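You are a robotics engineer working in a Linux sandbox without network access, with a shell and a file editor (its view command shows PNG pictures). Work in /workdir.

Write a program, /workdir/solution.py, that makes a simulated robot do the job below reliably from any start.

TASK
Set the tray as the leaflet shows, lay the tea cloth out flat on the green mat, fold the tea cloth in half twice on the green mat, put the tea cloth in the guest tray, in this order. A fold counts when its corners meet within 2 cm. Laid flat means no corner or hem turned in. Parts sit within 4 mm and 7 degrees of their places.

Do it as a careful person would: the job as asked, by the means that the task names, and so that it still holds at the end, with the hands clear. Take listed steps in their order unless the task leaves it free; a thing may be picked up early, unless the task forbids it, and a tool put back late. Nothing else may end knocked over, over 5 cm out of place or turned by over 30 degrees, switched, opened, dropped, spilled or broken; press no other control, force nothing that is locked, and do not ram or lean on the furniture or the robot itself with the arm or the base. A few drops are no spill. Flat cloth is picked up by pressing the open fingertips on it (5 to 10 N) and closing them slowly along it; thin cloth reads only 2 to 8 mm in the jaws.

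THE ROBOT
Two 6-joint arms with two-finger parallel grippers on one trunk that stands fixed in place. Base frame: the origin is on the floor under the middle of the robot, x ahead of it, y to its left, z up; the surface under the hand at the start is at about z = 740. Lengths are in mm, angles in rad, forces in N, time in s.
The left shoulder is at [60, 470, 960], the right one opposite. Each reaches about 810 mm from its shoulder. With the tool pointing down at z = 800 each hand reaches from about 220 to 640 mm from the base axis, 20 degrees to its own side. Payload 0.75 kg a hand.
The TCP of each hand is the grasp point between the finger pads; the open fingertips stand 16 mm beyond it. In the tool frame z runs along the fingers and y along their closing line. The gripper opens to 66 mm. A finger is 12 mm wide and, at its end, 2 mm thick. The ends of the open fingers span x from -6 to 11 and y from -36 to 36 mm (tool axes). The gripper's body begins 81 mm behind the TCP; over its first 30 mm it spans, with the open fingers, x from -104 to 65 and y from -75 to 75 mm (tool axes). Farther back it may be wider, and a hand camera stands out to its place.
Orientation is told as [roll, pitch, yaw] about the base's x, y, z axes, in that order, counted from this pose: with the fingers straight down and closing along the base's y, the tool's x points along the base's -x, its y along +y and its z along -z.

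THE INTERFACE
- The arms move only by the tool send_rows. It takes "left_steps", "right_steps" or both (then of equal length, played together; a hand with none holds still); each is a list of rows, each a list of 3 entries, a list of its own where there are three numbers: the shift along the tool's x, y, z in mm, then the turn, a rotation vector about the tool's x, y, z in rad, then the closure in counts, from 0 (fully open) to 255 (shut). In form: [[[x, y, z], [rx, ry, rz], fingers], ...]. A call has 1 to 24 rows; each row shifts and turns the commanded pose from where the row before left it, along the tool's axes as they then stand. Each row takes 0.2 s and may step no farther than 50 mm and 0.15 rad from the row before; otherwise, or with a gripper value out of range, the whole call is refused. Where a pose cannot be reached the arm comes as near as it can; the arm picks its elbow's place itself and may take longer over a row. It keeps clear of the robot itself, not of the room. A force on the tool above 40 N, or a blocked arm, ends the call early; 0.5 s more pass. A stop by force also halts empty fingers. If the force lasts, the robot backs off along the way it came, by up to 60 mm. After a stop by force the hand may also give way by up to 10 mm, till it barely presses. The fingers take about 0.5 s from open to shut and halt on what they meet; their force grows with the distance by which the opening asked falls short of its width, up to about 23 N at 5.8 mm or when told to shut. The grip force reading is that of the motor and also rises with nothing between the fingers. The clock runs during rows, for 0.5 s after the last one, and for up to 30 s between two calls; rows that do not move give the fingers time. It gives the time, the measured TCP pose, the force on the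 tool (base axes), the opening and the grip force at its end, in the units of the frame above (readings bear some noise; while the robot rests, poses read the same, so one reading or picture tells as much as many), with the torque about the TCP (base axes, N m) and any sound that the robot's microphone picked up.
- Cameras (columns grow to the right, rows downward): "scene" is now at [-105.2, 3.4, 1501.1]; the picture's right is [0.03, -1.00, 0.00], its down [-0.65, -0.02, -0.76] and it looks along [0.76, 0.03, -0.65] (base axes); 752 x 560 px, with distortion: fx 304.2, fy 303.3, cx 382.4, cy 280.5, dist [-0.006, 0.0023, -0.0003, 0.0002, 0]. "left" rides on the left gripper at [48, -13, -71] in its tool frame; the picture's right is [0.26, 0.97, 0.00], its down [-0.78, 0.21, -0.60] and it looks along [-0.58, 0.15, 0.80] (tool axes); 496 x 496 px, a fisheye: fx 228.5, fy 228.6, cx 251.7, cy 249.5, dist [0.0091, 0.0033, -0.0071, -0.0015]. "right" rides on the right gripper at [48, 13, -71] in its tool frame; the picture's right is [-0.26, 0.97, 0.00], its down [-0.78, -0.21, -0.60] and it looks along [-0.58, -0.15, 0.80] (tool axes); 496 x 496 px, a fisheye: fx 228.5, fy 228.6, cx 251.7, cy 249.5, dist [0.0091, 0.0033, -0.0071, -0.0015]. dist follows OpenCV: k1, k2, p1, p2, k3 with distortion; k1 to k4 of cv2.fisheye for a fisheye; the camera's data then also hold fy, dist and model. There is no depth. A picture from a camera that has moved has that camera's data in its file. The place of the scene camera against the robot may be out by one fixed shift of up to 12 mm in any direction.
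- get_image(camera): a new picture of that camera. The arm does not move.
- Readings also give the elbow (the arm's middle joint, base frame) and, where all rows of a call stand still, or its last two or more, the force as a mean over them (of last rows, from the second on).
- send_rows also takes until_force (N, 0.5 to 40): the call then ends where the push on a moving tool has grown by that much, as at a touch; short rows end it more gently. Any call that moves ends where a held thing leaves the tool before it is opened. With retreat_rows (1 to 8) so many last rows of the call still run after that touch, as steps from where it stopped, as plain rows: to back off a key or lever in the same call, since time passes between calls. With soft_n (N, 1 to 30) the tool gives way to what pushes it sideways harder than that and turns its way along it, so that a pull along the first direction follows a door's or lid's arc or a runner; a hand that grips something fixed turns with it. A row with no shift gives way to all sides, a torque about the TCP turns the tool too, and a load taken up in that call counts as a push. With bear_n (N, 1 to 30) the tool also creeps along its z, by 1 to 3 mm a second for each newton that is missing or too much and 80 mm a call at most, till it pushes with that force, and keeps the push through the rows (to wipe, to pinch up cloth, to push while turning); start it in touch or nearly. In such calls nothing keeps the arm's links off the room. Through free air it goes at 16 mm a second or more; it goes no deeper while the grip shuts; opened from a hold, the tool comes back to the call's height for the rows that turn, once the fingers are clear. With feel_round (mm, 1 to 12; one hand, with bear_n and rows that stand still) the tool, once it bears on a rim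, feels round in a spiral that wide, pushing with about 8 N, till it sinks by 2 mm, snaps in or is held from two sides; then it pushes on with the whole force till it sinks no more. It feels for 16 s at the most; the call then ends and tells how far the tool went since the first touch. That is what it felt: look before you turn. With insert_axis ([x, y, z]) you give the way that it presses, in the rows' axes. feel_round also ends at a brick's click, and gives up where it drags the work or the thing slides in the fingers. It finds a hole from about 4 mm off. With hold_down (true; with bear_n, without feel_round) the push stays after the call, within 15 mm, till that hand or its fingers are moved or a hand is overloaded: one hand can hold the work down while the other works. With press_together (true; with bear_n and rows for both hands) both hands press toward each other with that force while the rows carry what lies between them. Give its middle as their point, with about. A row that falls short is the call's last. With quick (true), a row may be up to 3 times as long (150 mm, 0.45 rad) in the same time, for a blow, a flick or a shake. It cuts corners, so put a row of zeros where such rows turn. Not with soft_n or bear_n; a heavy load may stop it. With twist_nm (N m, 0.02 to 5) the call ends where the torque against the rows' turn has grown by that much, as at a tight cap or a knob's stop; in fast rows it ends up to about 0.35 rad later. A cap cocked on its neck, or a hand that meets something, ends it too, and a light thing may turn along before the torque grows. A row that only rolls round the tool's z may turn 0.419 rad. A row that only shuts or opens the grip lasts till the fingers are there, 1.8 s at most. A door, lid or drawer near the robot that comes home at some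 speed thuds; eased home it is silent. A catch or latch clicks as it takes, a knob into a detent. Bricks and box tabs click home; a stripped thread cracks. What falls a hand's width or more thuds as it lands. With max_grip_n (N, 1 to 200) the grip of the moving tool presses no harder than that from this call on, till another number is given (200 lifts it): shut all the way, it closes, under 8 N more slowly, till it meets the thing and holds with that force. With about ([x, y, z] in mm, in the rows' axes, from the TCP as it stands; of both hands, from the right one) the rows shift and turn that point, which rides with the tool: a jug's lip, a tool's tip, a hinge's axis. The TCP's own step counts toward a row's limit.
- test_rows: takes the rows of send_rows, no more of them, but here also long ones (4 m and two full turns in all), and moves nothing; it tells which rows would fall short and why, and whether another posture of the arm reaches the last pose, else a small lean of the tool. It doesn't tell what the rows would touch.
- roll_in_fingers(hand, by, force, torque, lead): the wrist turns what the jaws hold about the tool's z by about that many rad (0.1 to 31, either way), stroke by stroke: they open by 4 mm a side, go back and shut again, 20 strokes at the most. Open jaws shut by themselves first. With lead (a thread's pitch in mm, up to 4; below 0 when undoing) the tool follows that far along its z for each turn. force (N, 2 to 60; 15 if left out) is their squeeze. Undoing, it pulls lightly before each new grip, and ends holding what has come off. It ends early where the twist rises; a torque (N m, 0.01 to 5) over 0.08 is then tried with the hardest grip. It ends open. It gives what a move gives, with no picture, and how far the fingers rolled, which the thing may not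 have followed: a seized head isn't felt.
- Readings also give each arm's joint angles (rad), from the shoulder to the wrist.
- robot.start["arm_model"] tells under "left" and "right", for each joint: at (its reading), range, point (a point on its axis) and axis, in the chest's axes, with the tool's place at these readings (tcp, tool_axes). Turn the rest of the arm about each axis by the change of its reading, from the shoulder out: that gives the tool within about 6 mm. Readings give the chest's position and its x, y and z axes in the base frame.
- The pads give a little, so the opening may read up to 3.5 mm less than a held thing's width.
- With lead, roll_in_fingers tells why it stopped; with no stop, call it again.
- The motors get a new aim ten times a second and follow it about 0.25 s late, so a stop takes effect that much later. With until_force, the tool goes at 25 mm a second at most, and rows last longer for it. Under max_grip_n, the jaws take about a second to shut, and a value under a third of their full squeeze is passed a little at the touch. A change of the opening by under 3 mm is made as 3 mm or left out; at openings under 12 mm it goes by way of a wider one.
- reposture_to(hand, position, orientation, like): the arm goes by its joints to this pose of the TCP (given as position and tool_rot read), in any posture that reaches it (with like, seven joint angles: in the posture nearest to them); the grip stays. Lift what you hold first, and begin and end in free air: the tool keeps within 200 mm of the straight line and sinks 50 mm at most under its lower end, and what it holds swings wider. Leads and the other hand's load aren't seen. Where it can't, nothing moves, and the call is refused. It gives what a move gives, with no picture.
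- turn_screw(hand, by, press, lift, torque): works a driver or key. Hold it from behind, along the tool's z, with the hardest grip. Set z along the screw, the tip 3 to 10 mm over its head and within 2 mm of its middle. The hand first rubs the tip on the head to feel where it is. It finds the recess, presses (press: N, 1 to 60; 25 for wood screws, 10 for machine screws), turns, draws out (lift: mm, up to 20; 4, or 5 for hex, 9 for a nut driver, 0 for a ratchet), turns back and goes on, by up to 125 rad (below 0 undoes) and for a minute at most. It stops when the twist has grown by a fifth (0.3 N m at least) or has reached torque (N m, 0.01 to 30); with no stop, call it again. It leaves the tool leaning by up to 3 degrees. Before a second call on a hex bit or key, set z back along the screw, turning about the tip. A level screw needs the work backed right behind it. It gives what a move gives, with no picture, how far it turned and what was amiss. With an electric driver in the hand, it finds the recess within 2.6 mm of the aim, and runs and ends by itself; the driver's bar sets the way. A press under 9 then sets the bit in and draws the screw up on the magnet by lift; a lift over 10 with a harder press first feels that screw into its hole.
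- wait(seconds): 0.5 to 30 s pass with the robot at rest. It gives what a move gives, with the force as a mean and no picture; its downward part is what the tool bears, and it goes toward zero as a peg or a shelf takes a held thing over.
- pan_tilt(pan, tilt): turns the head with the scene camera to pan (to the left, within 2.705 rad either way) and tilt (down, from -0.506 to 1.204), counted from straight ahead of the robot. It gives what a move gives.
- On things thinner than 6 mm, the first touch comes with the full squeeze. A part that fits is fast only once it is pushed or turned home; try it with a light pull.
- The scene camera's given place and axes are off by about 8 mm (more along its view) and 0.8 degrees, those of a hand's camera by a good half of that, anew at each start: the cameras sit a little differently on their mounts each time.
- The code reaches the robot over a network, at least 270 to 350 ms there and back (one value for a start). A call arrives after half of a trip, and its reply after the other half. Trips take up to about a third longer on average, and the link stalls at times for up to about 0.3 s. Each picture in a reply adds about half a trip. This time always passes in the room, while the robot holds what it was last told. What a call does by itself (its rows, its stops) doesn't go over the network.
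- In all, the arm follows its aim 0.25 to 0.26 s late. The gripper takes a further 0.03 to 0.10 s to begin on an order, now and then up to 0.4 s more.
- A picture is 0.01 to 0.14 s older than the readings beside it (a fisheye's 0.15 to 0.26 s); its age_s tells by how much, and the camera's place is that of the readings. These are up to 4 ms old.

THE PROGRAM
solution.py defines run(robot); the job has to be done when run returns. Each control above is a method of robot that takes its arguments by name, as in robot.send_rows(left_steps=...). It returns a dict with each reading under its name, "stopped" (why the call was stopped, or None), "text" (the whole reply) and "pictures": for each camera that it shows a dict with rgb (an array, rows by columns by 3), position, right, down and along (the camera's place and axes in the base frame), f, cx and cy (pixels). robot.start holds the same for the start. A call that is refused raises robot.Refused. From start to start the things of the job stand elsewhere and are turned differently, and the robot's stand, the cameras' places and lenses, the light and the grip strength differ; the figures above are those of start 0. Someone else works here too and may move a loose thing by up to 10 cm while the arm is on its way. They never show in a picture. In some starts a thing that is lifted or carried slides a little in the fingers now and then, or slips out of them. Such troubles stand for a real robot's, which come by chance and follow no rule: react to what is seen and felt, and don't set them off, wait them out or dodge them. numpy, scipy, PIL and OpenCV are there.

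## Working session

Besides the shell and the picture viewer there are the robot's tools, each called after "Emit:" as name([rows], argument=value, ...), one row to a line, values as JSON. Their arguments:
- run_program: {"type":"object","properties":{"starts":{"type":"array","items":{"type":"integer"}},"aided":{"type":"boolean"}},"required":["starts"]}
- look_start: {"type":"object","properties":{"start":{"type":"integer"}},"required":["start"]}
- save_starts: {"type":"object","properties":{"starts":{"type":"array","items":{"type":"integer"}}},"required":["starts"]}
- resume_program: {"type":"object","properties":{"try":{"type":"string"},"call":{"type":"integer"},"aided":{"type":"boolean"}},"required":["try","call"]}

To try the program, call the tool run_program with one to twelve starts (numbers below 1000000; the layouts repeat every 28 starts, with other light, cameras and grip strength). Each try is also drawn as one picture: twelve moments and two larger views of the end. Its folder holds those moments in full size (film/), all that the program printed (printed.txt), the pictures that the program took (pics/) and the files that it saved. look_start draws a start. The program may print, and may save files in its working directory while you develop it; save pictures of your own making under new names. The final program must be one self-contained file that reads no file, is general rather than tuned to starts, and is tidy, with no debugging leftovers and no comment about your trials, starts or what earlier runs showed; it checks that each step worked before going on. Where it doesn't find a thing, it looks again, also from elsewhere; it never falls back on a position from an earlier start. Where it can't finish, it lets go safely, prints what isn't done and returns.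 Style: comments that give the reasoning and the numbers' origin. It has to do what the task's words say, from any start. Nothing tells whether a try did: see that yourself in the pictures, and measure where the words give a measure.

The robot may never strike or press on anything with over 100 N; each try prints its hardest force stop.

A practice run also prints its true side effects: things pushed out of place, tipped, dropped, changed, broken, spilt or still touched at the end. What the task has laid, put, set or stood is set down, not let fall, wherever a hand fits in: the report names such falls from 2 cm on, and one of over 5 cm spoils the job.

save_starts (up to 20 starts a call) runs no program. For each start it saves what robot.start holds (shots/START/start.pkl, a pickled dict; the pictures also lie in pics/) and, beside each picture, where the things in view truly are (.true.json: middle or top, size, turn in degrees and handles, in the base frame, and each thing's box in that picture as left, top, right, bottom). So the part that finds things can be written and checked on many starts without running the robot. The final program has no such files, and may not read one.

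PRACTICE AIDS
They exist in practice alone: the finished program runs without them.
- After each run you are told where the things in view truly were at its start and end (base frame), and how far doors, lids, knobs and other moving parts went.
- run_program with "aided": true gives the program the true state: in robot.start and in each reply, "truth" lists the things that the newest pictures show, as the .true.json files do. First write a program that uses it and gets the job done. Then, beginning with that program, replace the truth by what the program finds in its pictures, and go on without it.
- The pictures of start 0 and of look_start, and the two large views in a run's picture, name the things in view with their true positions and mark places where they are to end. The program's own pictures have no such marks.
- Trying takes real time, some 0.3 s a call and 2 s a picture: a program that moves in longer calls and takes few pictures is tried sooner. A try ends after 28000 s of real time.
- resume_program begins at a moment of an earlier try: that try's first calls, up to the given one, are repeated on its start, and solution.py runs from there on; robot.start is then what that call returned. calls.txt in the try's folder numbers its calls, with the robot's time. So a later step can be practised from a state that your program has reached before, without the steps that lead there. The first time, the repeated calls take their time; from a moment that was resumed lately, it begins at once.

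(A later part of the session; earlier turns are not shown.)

View /workdir/v/a.png

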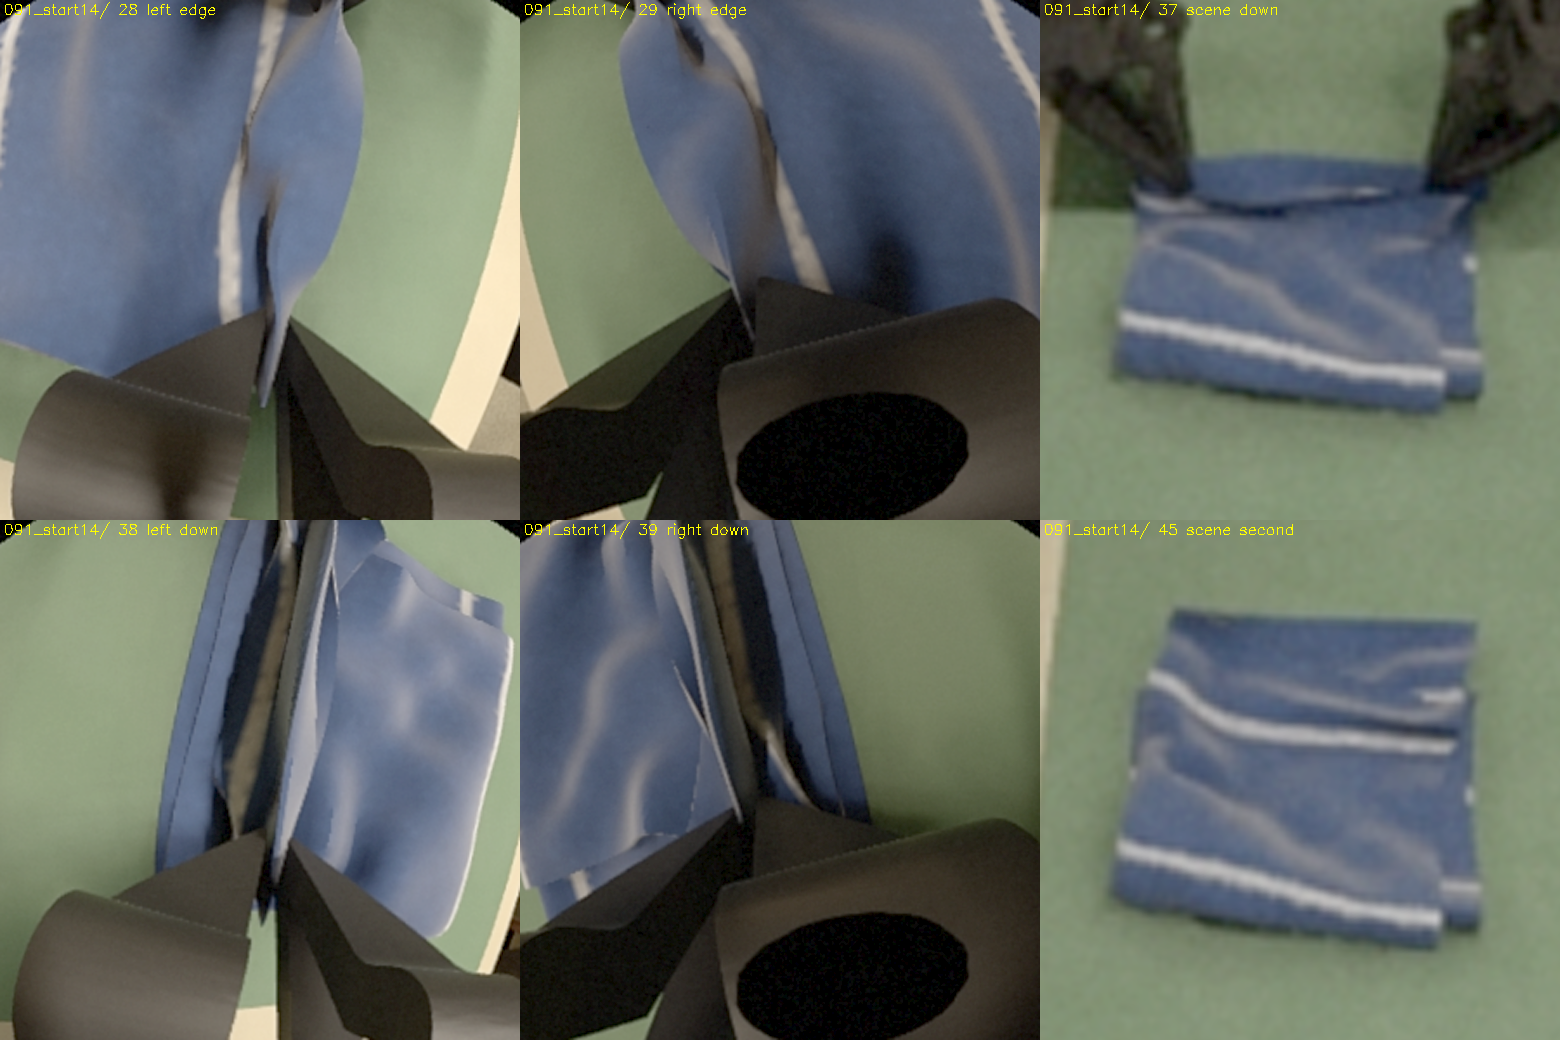

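```bash
cd /workdir; ls runs/085_start14/ /tmp/src_* -d; ls runs/085_start14; grep -l "def can_pick" -r /tmp/*.py /tmp/src_* exp runs/*/*.py . 2>/dev/null | head; grep -n "scoop" exp/*.py | cut -c1-60 | awk -F: '{print $1}' | uniq | tr '\n' ' '
```

```text
/tmp/src_089
/tmp/src_090
runs/085_start14/
calls.txt
film
film.png
log.pkl
out.txt
pics
printed.txt
snap.pkl
solution.py
/tmp/ed.py
exp/old84.py
runs/082_start22/solution.py
runs/083_start1/solution.py
runs/083_start14/solution.py
runs/083_start16/solution.py
runs/083_start17/solution.py
runs/083_start18/solution.py
runs/083_start2/solution.py
runs/083_start21/solution.py
exp/common2.py exp/e42.py exp/e43.py exp/e44.py exp/e45.py exp/e47.py exp/e51.py exp/e52.py exp/f1.py exp/flipA.py exp/old84.py 
```

```bash
cd /workdir && wc -l src/*.py && cat src/84_folding.py
```

```text
   155 src/10_geometry.py
   162 src/20_pictures.py
   194 src/30_calibration.py
   325 src/40_arms.py
   114 src/50_room.py
   126 src/60_seeing_parts.py
   320 src/65_setting.py
   137 src/70_seeing_cloth.py
   264 src/80_cloth.py
   278 src/82_spreading.py
   203 src/84_folding.py
    78 src/86_cloth.py
  2356 total


# ----------------------------------------------------------------- folding
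# A strip's or a packet's place has its x from the first crease to the hems. The crease
# lies toward the robot, so the strip runs from right to left.

HALF = CLOTH / 2
LOWEST_LEAN = 0.73      # leaning further, a gripper's body would meet the table
FOLD_GRIP = 49.0        # the cloth buckles in steps of a sixth of 100 mm; this takes three of them
FOLD_HANG = HALF - 16   # what hangs below the fingertips from a pinched fold line
FOLD_INSET = 17.0       # from an edge to the middle of the 12 mm wide fingertips
STRIP = np.array([HALF, CLOTH])
EDGE_GRIP, EDGE_DEPTH = 49.0, 41.0      # astride an edge: the opening, and how far in the inner finger stands
EDGE_FORCE = 10.0
END_HANG = CLOTH - EDGE_DEPTH           # what hangs below the fingertips from an end


def outline_of(place, size):
    """Points round a rectangle."""
    corners = rectangle(place, size)
    return np.linspace(corners, np.roll(corners, -1, 0), 6, endpoint=False).reshape(-1, 2)


class Folding(Spreading):

    # ---- the first fold
    # Carried corner to corner, so stiff a cloth buckles into a Z. So the hands pinch the fold line
    # itself and lift it: both halves then hang side by side, equally long, and are laid down together.

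    def fold_line(self, tips):
        """The pinches at the middles of the two side hems, whose ends are tips[hand], near one first."""
        poses = {}
        for hand, (near, far) in tips.items():
            inward = left_of(unit(far - near)) * -SIDE[hand]
            poses[hand] = self.touching(hand, (near + far) / 2 + FOLD_INSET * inward, bearing(inward), FOLD_GRIP)
        if not all(poses.values()):
            raise Trouble("there is no room to pinch the fold line")
        return poses

    def see_tips(self, tips, within):
        """Those corners anew, from each hand's own camera."""
        seen = {}
        for hand, ends in tips.items():
            shape = Shape.seen(self.arms.look(hand), ends.mean(0), 420.0, scale=0.7)
            corners = [shape and shape.nearest(end, within) for end in ends]
            if not all(corners):
                raise Trouble("a corner of the tea cloth is not where it was")
            seen[hand] = shape, np.array([corner.tip for corner in corners])
        return seen

    def first_fold(self, shape):
        arms = self.arms
        tips = np.array([corner.tip for corner in shape.square()])
        tips = {"left": tips[[3, 2]], "right": tips[[0, 1]]}
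        self.come_over({hand: arms.swung(hand, point + 120 * UP, axes) for hand, (point, axes) in self.fold_line(tips).items()}, FULL_OPEN)
        arms.grip(HANDS, [FULL_OPEN])
        seen = self.see_tips(tips, 20)
        poses = self.fold_line({hand: ends for hand, (_, ends) in seen.items()})
        for hand, (point, axes) in poses.items():      # the hem is seldom quite straight
            inward = heading(yaw_of(axes))
            poses[hand] = point + at((seen[hand][0].inside(point[:2], inward, FOLD_INSET) - point[:2]), 0.0), axes
        # A pinch that has taken one step of the cloth too many reads over 8 mm, and its fold would miss.
        if self.pinch(poses, FOLD_GRIP, within=1.8) or max(arms.opening.values()) > 5:
            self.unpinch(HANDS, FOLD_GRIP)
            raise Trouble("the fold line could not be pinched evenly")
        pair = Pair(self.arms, self.room, poses)
        turned = wrap(self.mat[2] + np.pi / 2 - pair.start[3])
        low, high = self.free_width()
        # Leaning hands clear the robot's deck from x = 335 on.
        crease = np.array([max(335.0, self.mat[0] - MAT_SIZE[0] / 2 + 25),
                           np.clip(45.0, *sorted([min(low + HALF + 12, (low + high) / 2),
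                                                  max(high - HALF - 12, (low + high) / 2)]))])

        def station(ahead, height):
            return pair.station(crease + ahead * heading(self.mat[2]), TABLE + height, turned)

        # Straight up first, so that both halves are drawn in alike. Then the hands lean back,
        # and the crease comes down flat instead of standing up between the fingers.
        pair.go([pair.station(pair.start[:2], TABLE + 165), station(FOLD_HANG + 50, 165), station(FOLD_HANG + 50, 175)], 12, (0, 0.6, 1.3))
        self.arms.grip(HANDS, [0] * 3)
        # The lower half lags behind by the bend under the fingers; a low drag draws it level.
        down = np.r_[laying(station(FOLD_HANG + 50, 0), station(30, 18), FOLD_HANG - 6), [station(22, 9), station(0, 8)]]
        pair.go(down, 10, np.interp(down[:, 2] - TABLE, (18, 60, 150), (LOWEST_LEAN, 1.0, 1.3)))
        self.slip_off(HANDS)

    def strip(self, shape):
        """The place of a cloth that lies neatly folded once; else None."""
        place = shape.place + [0, 0, 0 if shape.size[0] < shape.size[1] else -np.pi / 2]
        place[2] = wrap(place[2] + np.pi / 4, np.pi) - np.pi / 4
        corners = [shape.nearest(point, 25) for point in rectangle(place, STRIP)]
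        if not all(corners):
            return None
        # Hems that miss each other by 20 mm make the strip 20 mm longer or 10 mm wider.
        tips = local(place, [corner.tip for corner in corners])
        widths, lengths = tips[[1, 2], 0] - tips[[0, 3], 0], tips[[3, 2], 1] - tips[[0, 1], 1]
        self.measured = widths, lengths
        return place if (abs(widths - 149) < 13).all() and (abs(lengths - 300) < 17).all() else None

    # ---- the second fold
    # Two layers don't buckle alike in their middle. So the strip is turned to point at the robot,
    # and the hands bring its near end over onto the far one. That stays on the mat all the while:
    # its two layers would slide apart if it were laid down anew.

    def turned_place(self):
        """Where the strip is to lie for that: with its hems toward the tray."""
        low, high = self.free_width()
        return np.array([np.clip(self.mat[0], 440.0, 460.0), np.clip(0.0, low + 100, max(high - 100, low + 100)), -np.pi / 2])

    def turn_strip(self, place, goal):
        """Stroke it round with a hand near each end, on the side that goes ahead."""
        places = np.linspace(place, goal, 8)
        for step in places[1:-1]:       # the corners swing out, and have to pass the basket
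            for _ in range(12):
                step[1] -= 5 * (self.room.beside("basket", outline_of(step, STRIP)).min() < 4)
        way = np.sign(goal[2] - place[2])
        for count, along, ahead, hands in product((8, 5), (118, 95, 70), (40, 20), (HANDS, HANDS[::-1])):
            # The fingers part a little on the way, to keep the strip taut.
            spread = np.linspace(along, along + 3, count)
            if self.stroke({hand: [world(step, [-s * way * ahead, s * y]) for step, y in zip(places, spread)]
                            for hand, s in zip(hands, (1, -1))}):
                return
        raise Trouble("there is no room to turn the strip")

    def pinch_edges(self, poses, inward, thickness):
        """Pinch layers of that thickness astride their edge. The inner finger stays and pins them, so
        they can't shift on each other; the outer one sweeps them up. For that it has to reach down to
        the mat, so the hands are rolled toward it."""
        def rolled(pose, opening, height=0.0):
            roll = turn(at(-left_of(inward), 0.0) * thickness / max(opening, 20.0))
            return pose[0] + at((EDGE_GRIP - opening) / 2 * inward, height), roll @ pose[1]

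        arms = self.arms
        self.come_over({hand: rolled(pose, EDGE_GRIP, 30.0) for hand, pose in poses.items()}, EDGE_GRIP)
        heights = self.bear_down({hand: rolled(pose, EDGE_GRIP) for hand, pose in poses.items()}, EDGE_FORCE)
        arms.move({hand: rolled(pose, 14.0, heights[hand]) for hand, pose in poses.items()}, 2.8, (EDGE_GRIP, 14.0), free=False)
        arms.grip(poses, [0, 0])
        poses = {hand: (rolled(pose, 14.0)[0], pose[1]) for hand, pose in poses.items()}
        arms.move({hand: (point + 20 * UP, axes) for hand, (point, axes) in poses.items()}, SLOW)
        return poses

    def end_poses(self, edges, yaw):
        """Both hands astride the strip's near end at edges[hand]. Back to back and tilted, they just clear each other."""
        poses = {hand: self.touching(hand, edges[hand] + (EDGE_DEPTH - EDGE_GRIP / 2) * heading(yaw),
                                     yaw + SIDE[hand] * np.pi / 2, EDGE_GRIP, -0.32) for hand in HANDS}
        if not all(poses.values()) or hands_apart(list(poses.values())) < 3:
            raise Trouble("there is no room to pinch the strip's end")
        return poses

    def pick_end(self, place):
        """Take the strip's near end with both hands. Returns their poses."""
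        yaw = place[2] + np.pi / 2
        inward = heading(yaw)
        edges = {hand: world(place, [-SIDE[hand] * (HALF / 2 - 20), -HALF]) for hand in HANDS}
        seen = self.close_up(self.end_poses(edges, yaw), 70.0, 180.0)
        if not all(seen.values()):
            raise Trouble("the strip's end is not where it was")
        for hand, shape in seen.items():
            side = shape.inside(edges[hand] + 25 * inward, -SIDE[hand] * left_of(inward), 19.0)
            edges[hand] = shape.inside(side - 25 * inward, inward, 0.0)
        poses = self.pinch_edges(self.end_poses(edges, yaw), inward, 2.2)
        # One layer, doubled by the pinch, reads about 2.2 mm.
        if self.arms.opening["right"] < 2.8 or not self.arms.holds("left"):
            raise Trouble("the strip's corners could not be gripped together")
        return poses

    def second_fold(self, place):
        pair = Pair(self.arms, self.room, self.pick_end(place))
        # The tilted hands have crept together while pinching; slack between them would stay as a hump.
        pair.start[4] = END_SPAN

        def station(foot, ahead, height):
            return pair.station(world(foot, [ahead, 0]), TABLE + height, wrap(foot[2] + np.pi / 2 - pair.start[3]))

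        # Lifting draws the far end in to where the hands reach it.
        foot = np.array([max(460.0, self.mat[0] - MAT_SIZE[0] / 2 + HALF + 15), self.turned_place()[1], 0.0])
        pair.go([pair.start + [-10, 0, 60, 0, 0], station(foot, *LIFTED)], SLOW)
        foot = self.see_foot(foot)
        shares = np.array([0.0, 0.22, 0.44, 0.6, 0.78, 0.89, 1.0])
        stations = [station(foot, -HALF - 5 + (HALF + 5 - END_TAB) * np.sin(share * np.pi / 2), 12 + 112 * np.cos(share * np.pi / 2))
                    for share in shares]
        pair.go(stations, SLOW, -END_LEAN * shares)
        self.slip_off(HANDS)

    def see_foot(self, foot):
        """The middle of the strip's far end and its yaw, from the hands' cameras."""
        self.arms.grip(HANDS, [0] * 2)
        tips = {}
        for hand in HANDS:
            near = world(foot, [0, SIDE[hand] * HALF / 2])
            shape = Shape.seen(self.arms.look(hand), near, 200.0, scale=0.7, least_area=2000)
            if shape is None:
                raise Trouble("the strip's far end is not to be seen")
            tips[hand] = shape.outmost(np.array([1, SIDE[hand]]), near, 80)
        across = tips["left"] - tips["right"]
        if abs(norm(across) - HALF) > 30:
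            raise Trouble("the strip's far end does not lie flat")
        return np.r_[tips["right"] + across / 2, bearing(across) - np.pi / 2]


LIFTED = (-160, 150)
END_TAB = 27.0
END_SPAN = 110.0
END_LEAN = 0.45
```

```bash
cd /workdir && cat src/80_cloth.py && cat src/86_cloth.py
```

```text
# ------------------------------------------------------ handling the cloth

PINCH_FORCE = 7.0       # N on the open fingertips; the task says 5 to 10
CORNER_GRIP = 42.0      # openings to pinch from: narrow at a corner, to gather little,
WIDE_GRIP = 58.0        # and wide where it is crumpled, so that all layers buckle
CORNER_TILT = 0.3       # keeps the grippers' bodies apart at the two ends of a hem
# How a hanging strip comes down taut while its foot stays put, from a catenary that
# friction just holds: the hand's way ahead and its height, as shares of the length.
LAYING = np.array([[0, 1.05], [0.17, 0.93], [0.35, 0.82], [0.52, 0.69], [0.68, 0.54], [0.8, 0.41],
                   [0.88, 0.29], [0.94, 0.18], [0.98, 0.08], [1, 0]])


def rising(start, end):
    """Stations from one to another, up first and across later."""
    shares = np.arange(1, 7)[:, None] / 6
    return start + shares ** np.array([1.5, 1.5, 0.8, 1.5, 1.5])[:len(start)] * (end - start)


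def laying(start, end, length):
    """Stations that lay down what hangs by that length. What the way has beyond the length
    is used up early: brushing over the mat turns the hem backward, so that it can't tuck in."""
    way = norm((end - start)[:2])
    brushed = np.minimum(np.linspace(0, 2.2, len(LAYING)), 1) * max(way - length, 0)
    ahead = LAYING[:, 0] * length + brushed
    stations = start + (ahead / ahead[-1])[:, None] * (end - start)
    stations[:, 2] = end[2] + LAYING[:, 1] * length
    return stations


def upper(axes):
    """The way from a leaning hand's middle to its upper finger; nil if both are level."""
    return axes[:, 1] * np.clip(axes[2, 1] / 0.4, -1, 1)


class Pair:
    """Both hands as they hold one line of the cloth. A station is that line's middle (x, y, z),
    its bearing from the right hand to the left, and its length."""

    def __init__(self, arms, room, poses, upright=False):
        self.arms, self.room = arms, room
        left, right = (poses[hand][0] for hand in HANDS)
        self.start = np.r_[(left + right) / 2, bearing(left - right), norm((left - right)[:2])]
        self.axes = {hand: tool_axes(yaw_of(axes), CORNER_TILT) if upright else axes
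                     for hand, (_, axes) in poses.items()}

    def station(self, xy, z, turned=0.0):
        return np.r_[xy, z, self.start[3] + turned, self.start[4]]

    def paths(self, stations, leans=0.0):
        """The hands' poses at the stations, leaning back by so much; None if they can't reach or would meet."""
        paths = {hand: [] for hand in HANDS}
        for (x, y, z, angle, span), lean in zip(stations, np.broadcast_to(leans, len(stations))):
            swing = turn(-lean * at(heading(angle), 0.0)) @ about_z(angle - self.start[3])
            poses = [self.arms.swung(hand, at([x, y] + SIDE[hand] * span / 2 * heading(angle), z),
                                     swing @ self.axes[hand]) for hand in HANDS]
            if not all(poses) or hands_apart(poses) < 0 or min(self.room.clearance(pose, 0.0) for pose in poses) < 3:
                return None
            for hand, pose in zip(HANDS, poses):
                paths[hand].append(pose)
        return paths

    def go(self, stations, speed, leans=0.0, **options):
        paths = self.paths(stations, leans)
        if paths is None:
            raise Trouble("the hands can't reach where the cloth has to go")
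        self.arms.move(paths, speed, **options)


class ClothHands:
    """Looking at the cloth, pinching it, stroking it and letting it go."""

    def __init__(self, arms, room):
        self.arms, self.room = arms, room
        self.mat, self.tray = arms.calibration.value["mat"], arms.calibration.value["tray"]

    def survey(self):
        """The cloth's outline from the scene camera, with the hands out of the way."""
        self.arms.park()
        scene = self.arms.look("scene")
        self.room.find_leaflet(scene, self.mat)
        self.room.find_basket(scene, self.tray)
        shape = Shape.seen(scene, self.mat[:2], (560, 1300))
        if shape is None:
            raise Trouble("the tea cloth is not to be seen")
        return shape

    def free_width(self):
        """The stretch of y over which the mat is free of the basket."""
        ys = self.mat[1] + np.arange(-200.0, 201.0, 2.0)
        xs = self.mat[0] + np.arange(-170.0, 171.0, 20.0)
        free = self.room.beside("basket", np.stack(np.meshgrid(xs, ys), -1)).min(1) > 0
        return ys[0], ys[np.argmin(np.r_[free, False]) - 1]

    def margin(self, points):
        """How far points lie inside the mat and off the basket."""
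        return min((MAT_SIZE / 2 - abs(local(self.mat, points))).min(), self.room.beside("basket", points).min())

    def fits(self, hand, pose, opening):
        return pose is not None and self.arms.reaches(hand, pose) and self.room.clearance(pose, opening) > 2

    def come_over(self, poses, opening):
        """To low poses; from afar by way of a height that clears all on the table."""
        paths = {}
        for hand, (point, axes) in poses.items():
            above = None
            if norm((self.arms.pose(hand)[0] - point)[:2]) > 100:
                above = self.arms.swung(hand, at(point + [0, 50 * SIDE[hand], 0], max(point[2], 880.0)), axes)
            paths[hand] = [above or (point, axes), (point, axes)]
        self.arms.move(paths, opening=opening)

    def close_up(self, poses, height, size):
        """Hover over the poses and outline the cloth there with each hand's own camera."""
        self.come_over({hand: self.arms.swung(hand, point + height * UP, axes) or (point + 45 * UP, axes)
                        for hand, (point, axes) in poses.items()}, FULL_OPEN)
        self.arms.grip(poses, [FULL_OPEN])
        return {hand: Shape.seen(self.arms.look(hand), point, size, point[2], size / 400, 1000)
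                for hand, (point, _) in poses.items()}

    def touching(self, hand, xy, yaw, opening, liked=0.0):
        """Both fingertips on the cloth round xy, closing across yaw, and tilted as near to `liked` as
        reach and room allow. The tilt is about the closing line, so that both fingers press alike."""
        floor = TRAY_FLOOR if self.room.beside("tray", xy) < 0 else TABLE
        for tilt in sorted(np.arange(-0.32, 0.86, 0.04), key=lambda tilt: abs(tilt - liked)):
            axes = tool_axes(yaw, tilt)
            # Tilted, a fingertip stands on its corner, 5 mm from its middle.
            point = at(xy, floor) - axes @ np.array([5.0, 0, 0.9]) * np.clip(tilt / 0.15, -1, 1)
            if self.arms.reaches(hand, (point, axes)) and self.arms.joints(hand, (point + 45 * UP, axes)) is not None \
                    and self.room.clearance((point, axes), opening, ["tray"] * (floor > TABLE)) > 4:
                return point, axes
        return None

    def corner_pose(self, hand, shape, corner, yaw, opening=CORNER_GRIP):
        """The pinch nearest to a corner that has both fingertips well on the cloth, or None.
        A pinch far from the tip would crumple it, so a narrow corner is first tried astride."""
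        across = left_of(heading(yaw)) * (opening / 2 + 1)
        line = corner.tip + np.arange(-10, 11, 2)[:, None] * left_of(corner.inward)
        for inset in np.arange(22.0, 37.0 if opening == CORNER_GRIP else 80.0, 2.0):
            spots = line + inset * corner.inward
            margins = np.minimum(shape.depth(spots + across), shape.depth(spots - across))
            if margins.max() > 5.5:
                return self.touching(hand, spots[margins.argmax()], yaw, opening, CORNER_TILT)
        spots = line + 24 * corner.inward
        if opening == CORNER_GRIP and abs(heading(yaw) @ corner.inward) > 0.65:
            return self.touching(hand, spots[shape.depth(spots).argmax()], yaw, opening, CORNER_TILT)
        return None

    def corner_poses(self, hand, shape, corner):
        """The best few pinches. Closing across the corner leaves the least crease; other ways
        serve where reach or room forbid that."""
        poses = []
        for twist in (0.0, 0.4, -0.4, 0.8, -0.8, np.pi / 2):
            for flip in (0.0, np.pi):
                pose = len(poses) < 5 and self.corner_pose(hand, shape, corner, bearing(corner.inward) + twist + flip)
                poses += [pose] if pose else []
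        return poses

    def bear_down(self, poses, force):
        """From just above, press the fingertips on the cloth. Returns each aim's height over its pose."""
        self.arms.move({hand: (point - 2 * UP, axes) for hand, (point, axes) in poses.items()}, SLOW, free=False)
        return {hand: raised - 2 for hand, raised in self.arms.press(poses, force).items()}

    def pinch(self, poses, opening, lift=20.0, within=np.inf):
        """Press the open fingertips on the cloth, close slowly and lift a little. Returns the hands
        that got nothing. within is how far off the hands may come down along their closing lines."""
        arms, aimed = self.arms, poses
        self.come_over({hand: (point + 30 * UP, axes) for hand, (point, axes) in poses.items()}, opening)
        for last in (False, False, True):
            self.bear_down(aimed, PINCH_FORCE)
            off = {hand: (arms.pose(hand)[0] - point) @ axes[:, 1] for hand, (point, axes) in poses.items()}
            aimed = {hand: (point - off[hand] * axes[:, 1], axes) for hand, (point, axes) in aimed.items() if abs(off[hand]) > within}
            if last or not aimed:
                break
            arms.move({hand: (arms.pose(hand)[0] + 4 * UP, axes) for hand, (_, axes) in aimed.items()}, SLOW)
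            arms.move({hand: (point + 30 * UP, axes) for hand, (point, axes) in aimed.items()}, 14)
        # Under 12 mm the jaws go by way of a wider opening, so the last step is one jump.
        arms.glide(poses, np.linspace(opening, 14, 9)[1:])
        arms.grip(poses, [0, 0])
        arms.move({hand: (point + lift * UP, axes) for hand, (point, axes) in poses.items()}, SLOW)
        return [hand for hand in poses if not arms.holds(hand)]

    def pinch_corners(self, corners, poses):
        """Pinch {hand: corner} at about these poses, each placed anew by a close look.
        Returns how far from the tips the hands hold."""
        insets = {}
        for opening in (CORNER_GRIP, WIDE_GRIP):
            for hand, near in self.close_up(poses, 70.0, 180.0).items():
                # A corner that stands up shows elsewhere from here than from the scene camera.
                on_cloth = near is not None and near.depth(poses[hand][0][:2]) > 0
                found = near and (near.nearest(corners[hand].tip, 25 if on_cloth else 45) or corners[hand])
                pose = found and self.corner_pose(hand, near, found, yaw_of(poses[hand][1]), opening)
                if not pose and not on_cloth:
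                    raise Trouble("a corner of the tea cloth is not where it was")
                pose = pose or poses[hand]
                poses, insets[hand] = {**poses, hand: pose}, norm(pose[0][:2] - found.tip)
            poses = {hand: poses[hand] for hand in self.pinch(poses, opening)}
            if not poses:
                return insets
        raise Trouble("a corner of the tea cloth could not be pinched")

    def unpinch(self, hands, opening):
        """The pinch backwards: pressing while the fingers open irons its crease out."""
        poses = {}
        for hand in hands:
            point, axes = self.arms.pose(hand)
            poses[hand] = self.touching(hand, point[:2], yaw_of(axes), opening, CORNER_TILT)
        pressing = {hand: pose for hand, pose in poses.items() if pose}
        if pressing and hands_apart([pressing.get(hand) or self.arms.pose(hand) for hand in HANDS]) > 2:
            self.bear_down(pressing, PINCH_FORCE - 1)
        self.arms.glide(hands, np.r_[np.linspace(14, opening, 6), opening, opening])
        self.back_off(hands)

    def let_go(self, hands):
        self.arms.grip(hands, [32.0])
        self.back_off(hands)

    def slip_off(self, hands):
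        """Leaning hands let go: the lower finger stays while the jaws open, then slides out from under."""
        poses = {hand: self.arms.pose(hand) for hand in hands}
        poses = {hand: (point + 7 * upper(axes), axes) for hand, (point, axes) in poses.items()}
        self.arms.move(poses, 4, opening=14.0)
        self.arms.grip(hands, [14.0])
        # They right themselves as they back away, or the wrists would meet the trunk.
        paths = {hand: [self.arms.swung(hand, point + rise * UP - back * unit(at(axes[:, 2], 0.0)),
                                        turn(righted * unit(np.cross(UP, axes[:, 2]))) @ axes)
                        for back, rise, righted in ((20, 16, 0.12), (33, 48, 0.25), (36, 95, 0.3))]
                 for hand, (point, axes) in poses.items()}
        for legs, opening in ((slice(0, 1), 14.0), (slice(1, 3), (14.0, 60.0))):
            self.arms.move({hand: [pose for pose in path[legs] if pose] for hand, path in paths.items() if any(path[legs])},
                           SLOW, opening)

    def back_off(self, hands):
        try:
            self.arms.shift(hands, lambda axes: (12 * UP, 20 * UP - 50 * axes[:, 2]), 14)
        except Crowded:
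            self.arms.shift(hands, lambda axes: (25 * UP,), 14)

    def stroking(self, hand, points):
        """The ways to hold a hand with shut fingers on its way through these points, the plainest first."""
        outward = bearing(np.mean(points, 0) - SHOULDER[hand][:2])
        farthest = max(points, key=lambda xy: norm(xy - SHOULDER[hand][:2]))
        for twist, tilt in ((0.0, 0.0), (0.0, 0.5), (0.6, 0.3), (-0.6, 0.3), (1.2, 0.2), (-1.2, 0.2)):
            pose = self.touching(hand, farthest, outward + twist, 0.0, tilt)
            tilt = pose and np.arcsin(pose[1][:2, 2] @ heading(outward + twist))
            path = pose and [self.touching(hand, xy, outward + twist, 0.0, tilt) for xy in points]
            if path and all(path):
                yield path

    def stroke(self, lines):
        """Press shut fingertips on the cloth and slide them through lines[hand]: the cloth clings
        to them more than to the mat. Returns whether there was room for that."""
        choices = product(*(self.stroking(hand, points) for hand, points in lines.items()))
        paths = next((dict(zip(lines, paths)) for paths in choices
                      if len(paths) == 1 or min(map(hands_apart, zip(*paths))) > 8), None)
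        if paths is None:
            return False
        starts = {hand: path[0] for hand, path in paths.items()}
        self.come_over({hand: (point + 35 * UP, axes) for hand, (point, axes) in starts.items()}, 0.0)
        heights = self.bear_down(starts, PINCH_FORCE)
        self.arms.move({hand: [(point + (heights[hand] - 1) * UP, axes) for point, axes in path]
                        for hand, path in paths.items()}, SLOW, free=False)
        self.back_off(paths)
        return True


# ------------------------------------------------- the cloth from start to end

class Cloth(Folding):

    def packet(self, shape):
        """The place of a cloth that lies neatly folded twice; else None."""
        self.measured = shape.size, shape.area / HALF ** 2
        return shape.place if (abs(shape.size - 157) < 22).all() and shape.area > 0.85 * HALF ** 2 else None

    def in_tray(self, shape):
        return (abs(local(self.tray, shape.outline) - COMPARTMENT) < COMPARTMENT_SIZE / 2 + 4).all()

    def into_tray(self, place, width):
        """Pinch the middle of the side toward the tray, where all four layers have their hems,
        and draw the packet into the tray with that side ahead. Lifted clear, it would fall open."""
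        arms, inward = self.arms, left_of(heading(place[2]))

        def astride(edge):
            pose = self.touching("right", edge + (EDGE_DEPTH - EDGE_GRIP / 2) * inward, place[2], EDGE_GRIP)
            if pose is None:
                raise Trouble("there is no room to pinch the folded cloth")
            return {"right": pose}

        edge = world(place, [0, -width / 2])
        near = self.close_up(astride(edge), 70.0, 240.0)["right"]
        if near is None:
            raise Trouble("the folded cloth is not where it was")
        start, axes = self.pinch_edges(astride(near.inside(edge, inward, 0.0)), inward, 4.4)["right"]
        if arms.opening["right"] < 2.8:
            raise Trouble("the folded cloth could not be pinched")
        box = np.r_[world(self.tray, COMPARTMENT), self.tray[2]]

        def station(xy, height, share, lean):
            swing = turn(at(lean * heading(box[2]), 0.0)) @ about_z(share * wrap(box[2] - place[2]))
            pose = arms.swung("right", at(xy, TABLE + height), swing @ axes)
            if not self.fits("right", pose, 14.0):
                raise Trouble("the way into the tray is not free")
            return pose

        # In line with the tray first, so that the packet trails straight over its rim.
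        before = world(box, [0, min(150.0, local(box, start)[1] - 20)])
        arms.move({"right": [station(start[:2] + share * (before - start[:2]), height, share, lean) for share, height, lean in CARRY]
                   + [station(world(box, [0, y]), height, 1, lean) for y, height, lean in STOW]}, 10)
        self.slip_off(["right"])

    def fold_and_stow(self):
        """Each round looks at the cloth and takes the next step. A fold that has gone awry is
        opened again by laying the cloth out anew."""
        folds = 0
        for _ in range(ROUNDS):
            try:
                shape = self.survey()
                packet = self.packet(shape) if folds == 2 else None
                strip = self.strip(shape) if folds else None
                if packet is not None and self.in_tray(shape):
                    return
                if packet is not None:
                    self.into_tray(packet, shape.size[1])
                elif strip is None:
                    folds = 0
                    shape = self.spread()
                    folds = 1
                    self.first_fold(shape)
                elif norm(rectangle(strip, STRIP) - rectangle(self.turned_place(), STRIP)).max() > 30:
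                    self.turn_strip(strip, self.turned_place())
                else:
                    folds = 2
                    self.second_fold(strip)
            except Trouble as trouble:
                self.recover(trouble)
        raise Trouble("the tea cloth is not folded and in the tray")


ROUNDS = 20
CARRY = ((0.3, 30, 0.2), (0.65, 40, 0.4), (1.0, 50, 0.55))
STOW = ((60, 55, 0.65), (-10, 42, 0.72), (-47, 24, 0.72))
```

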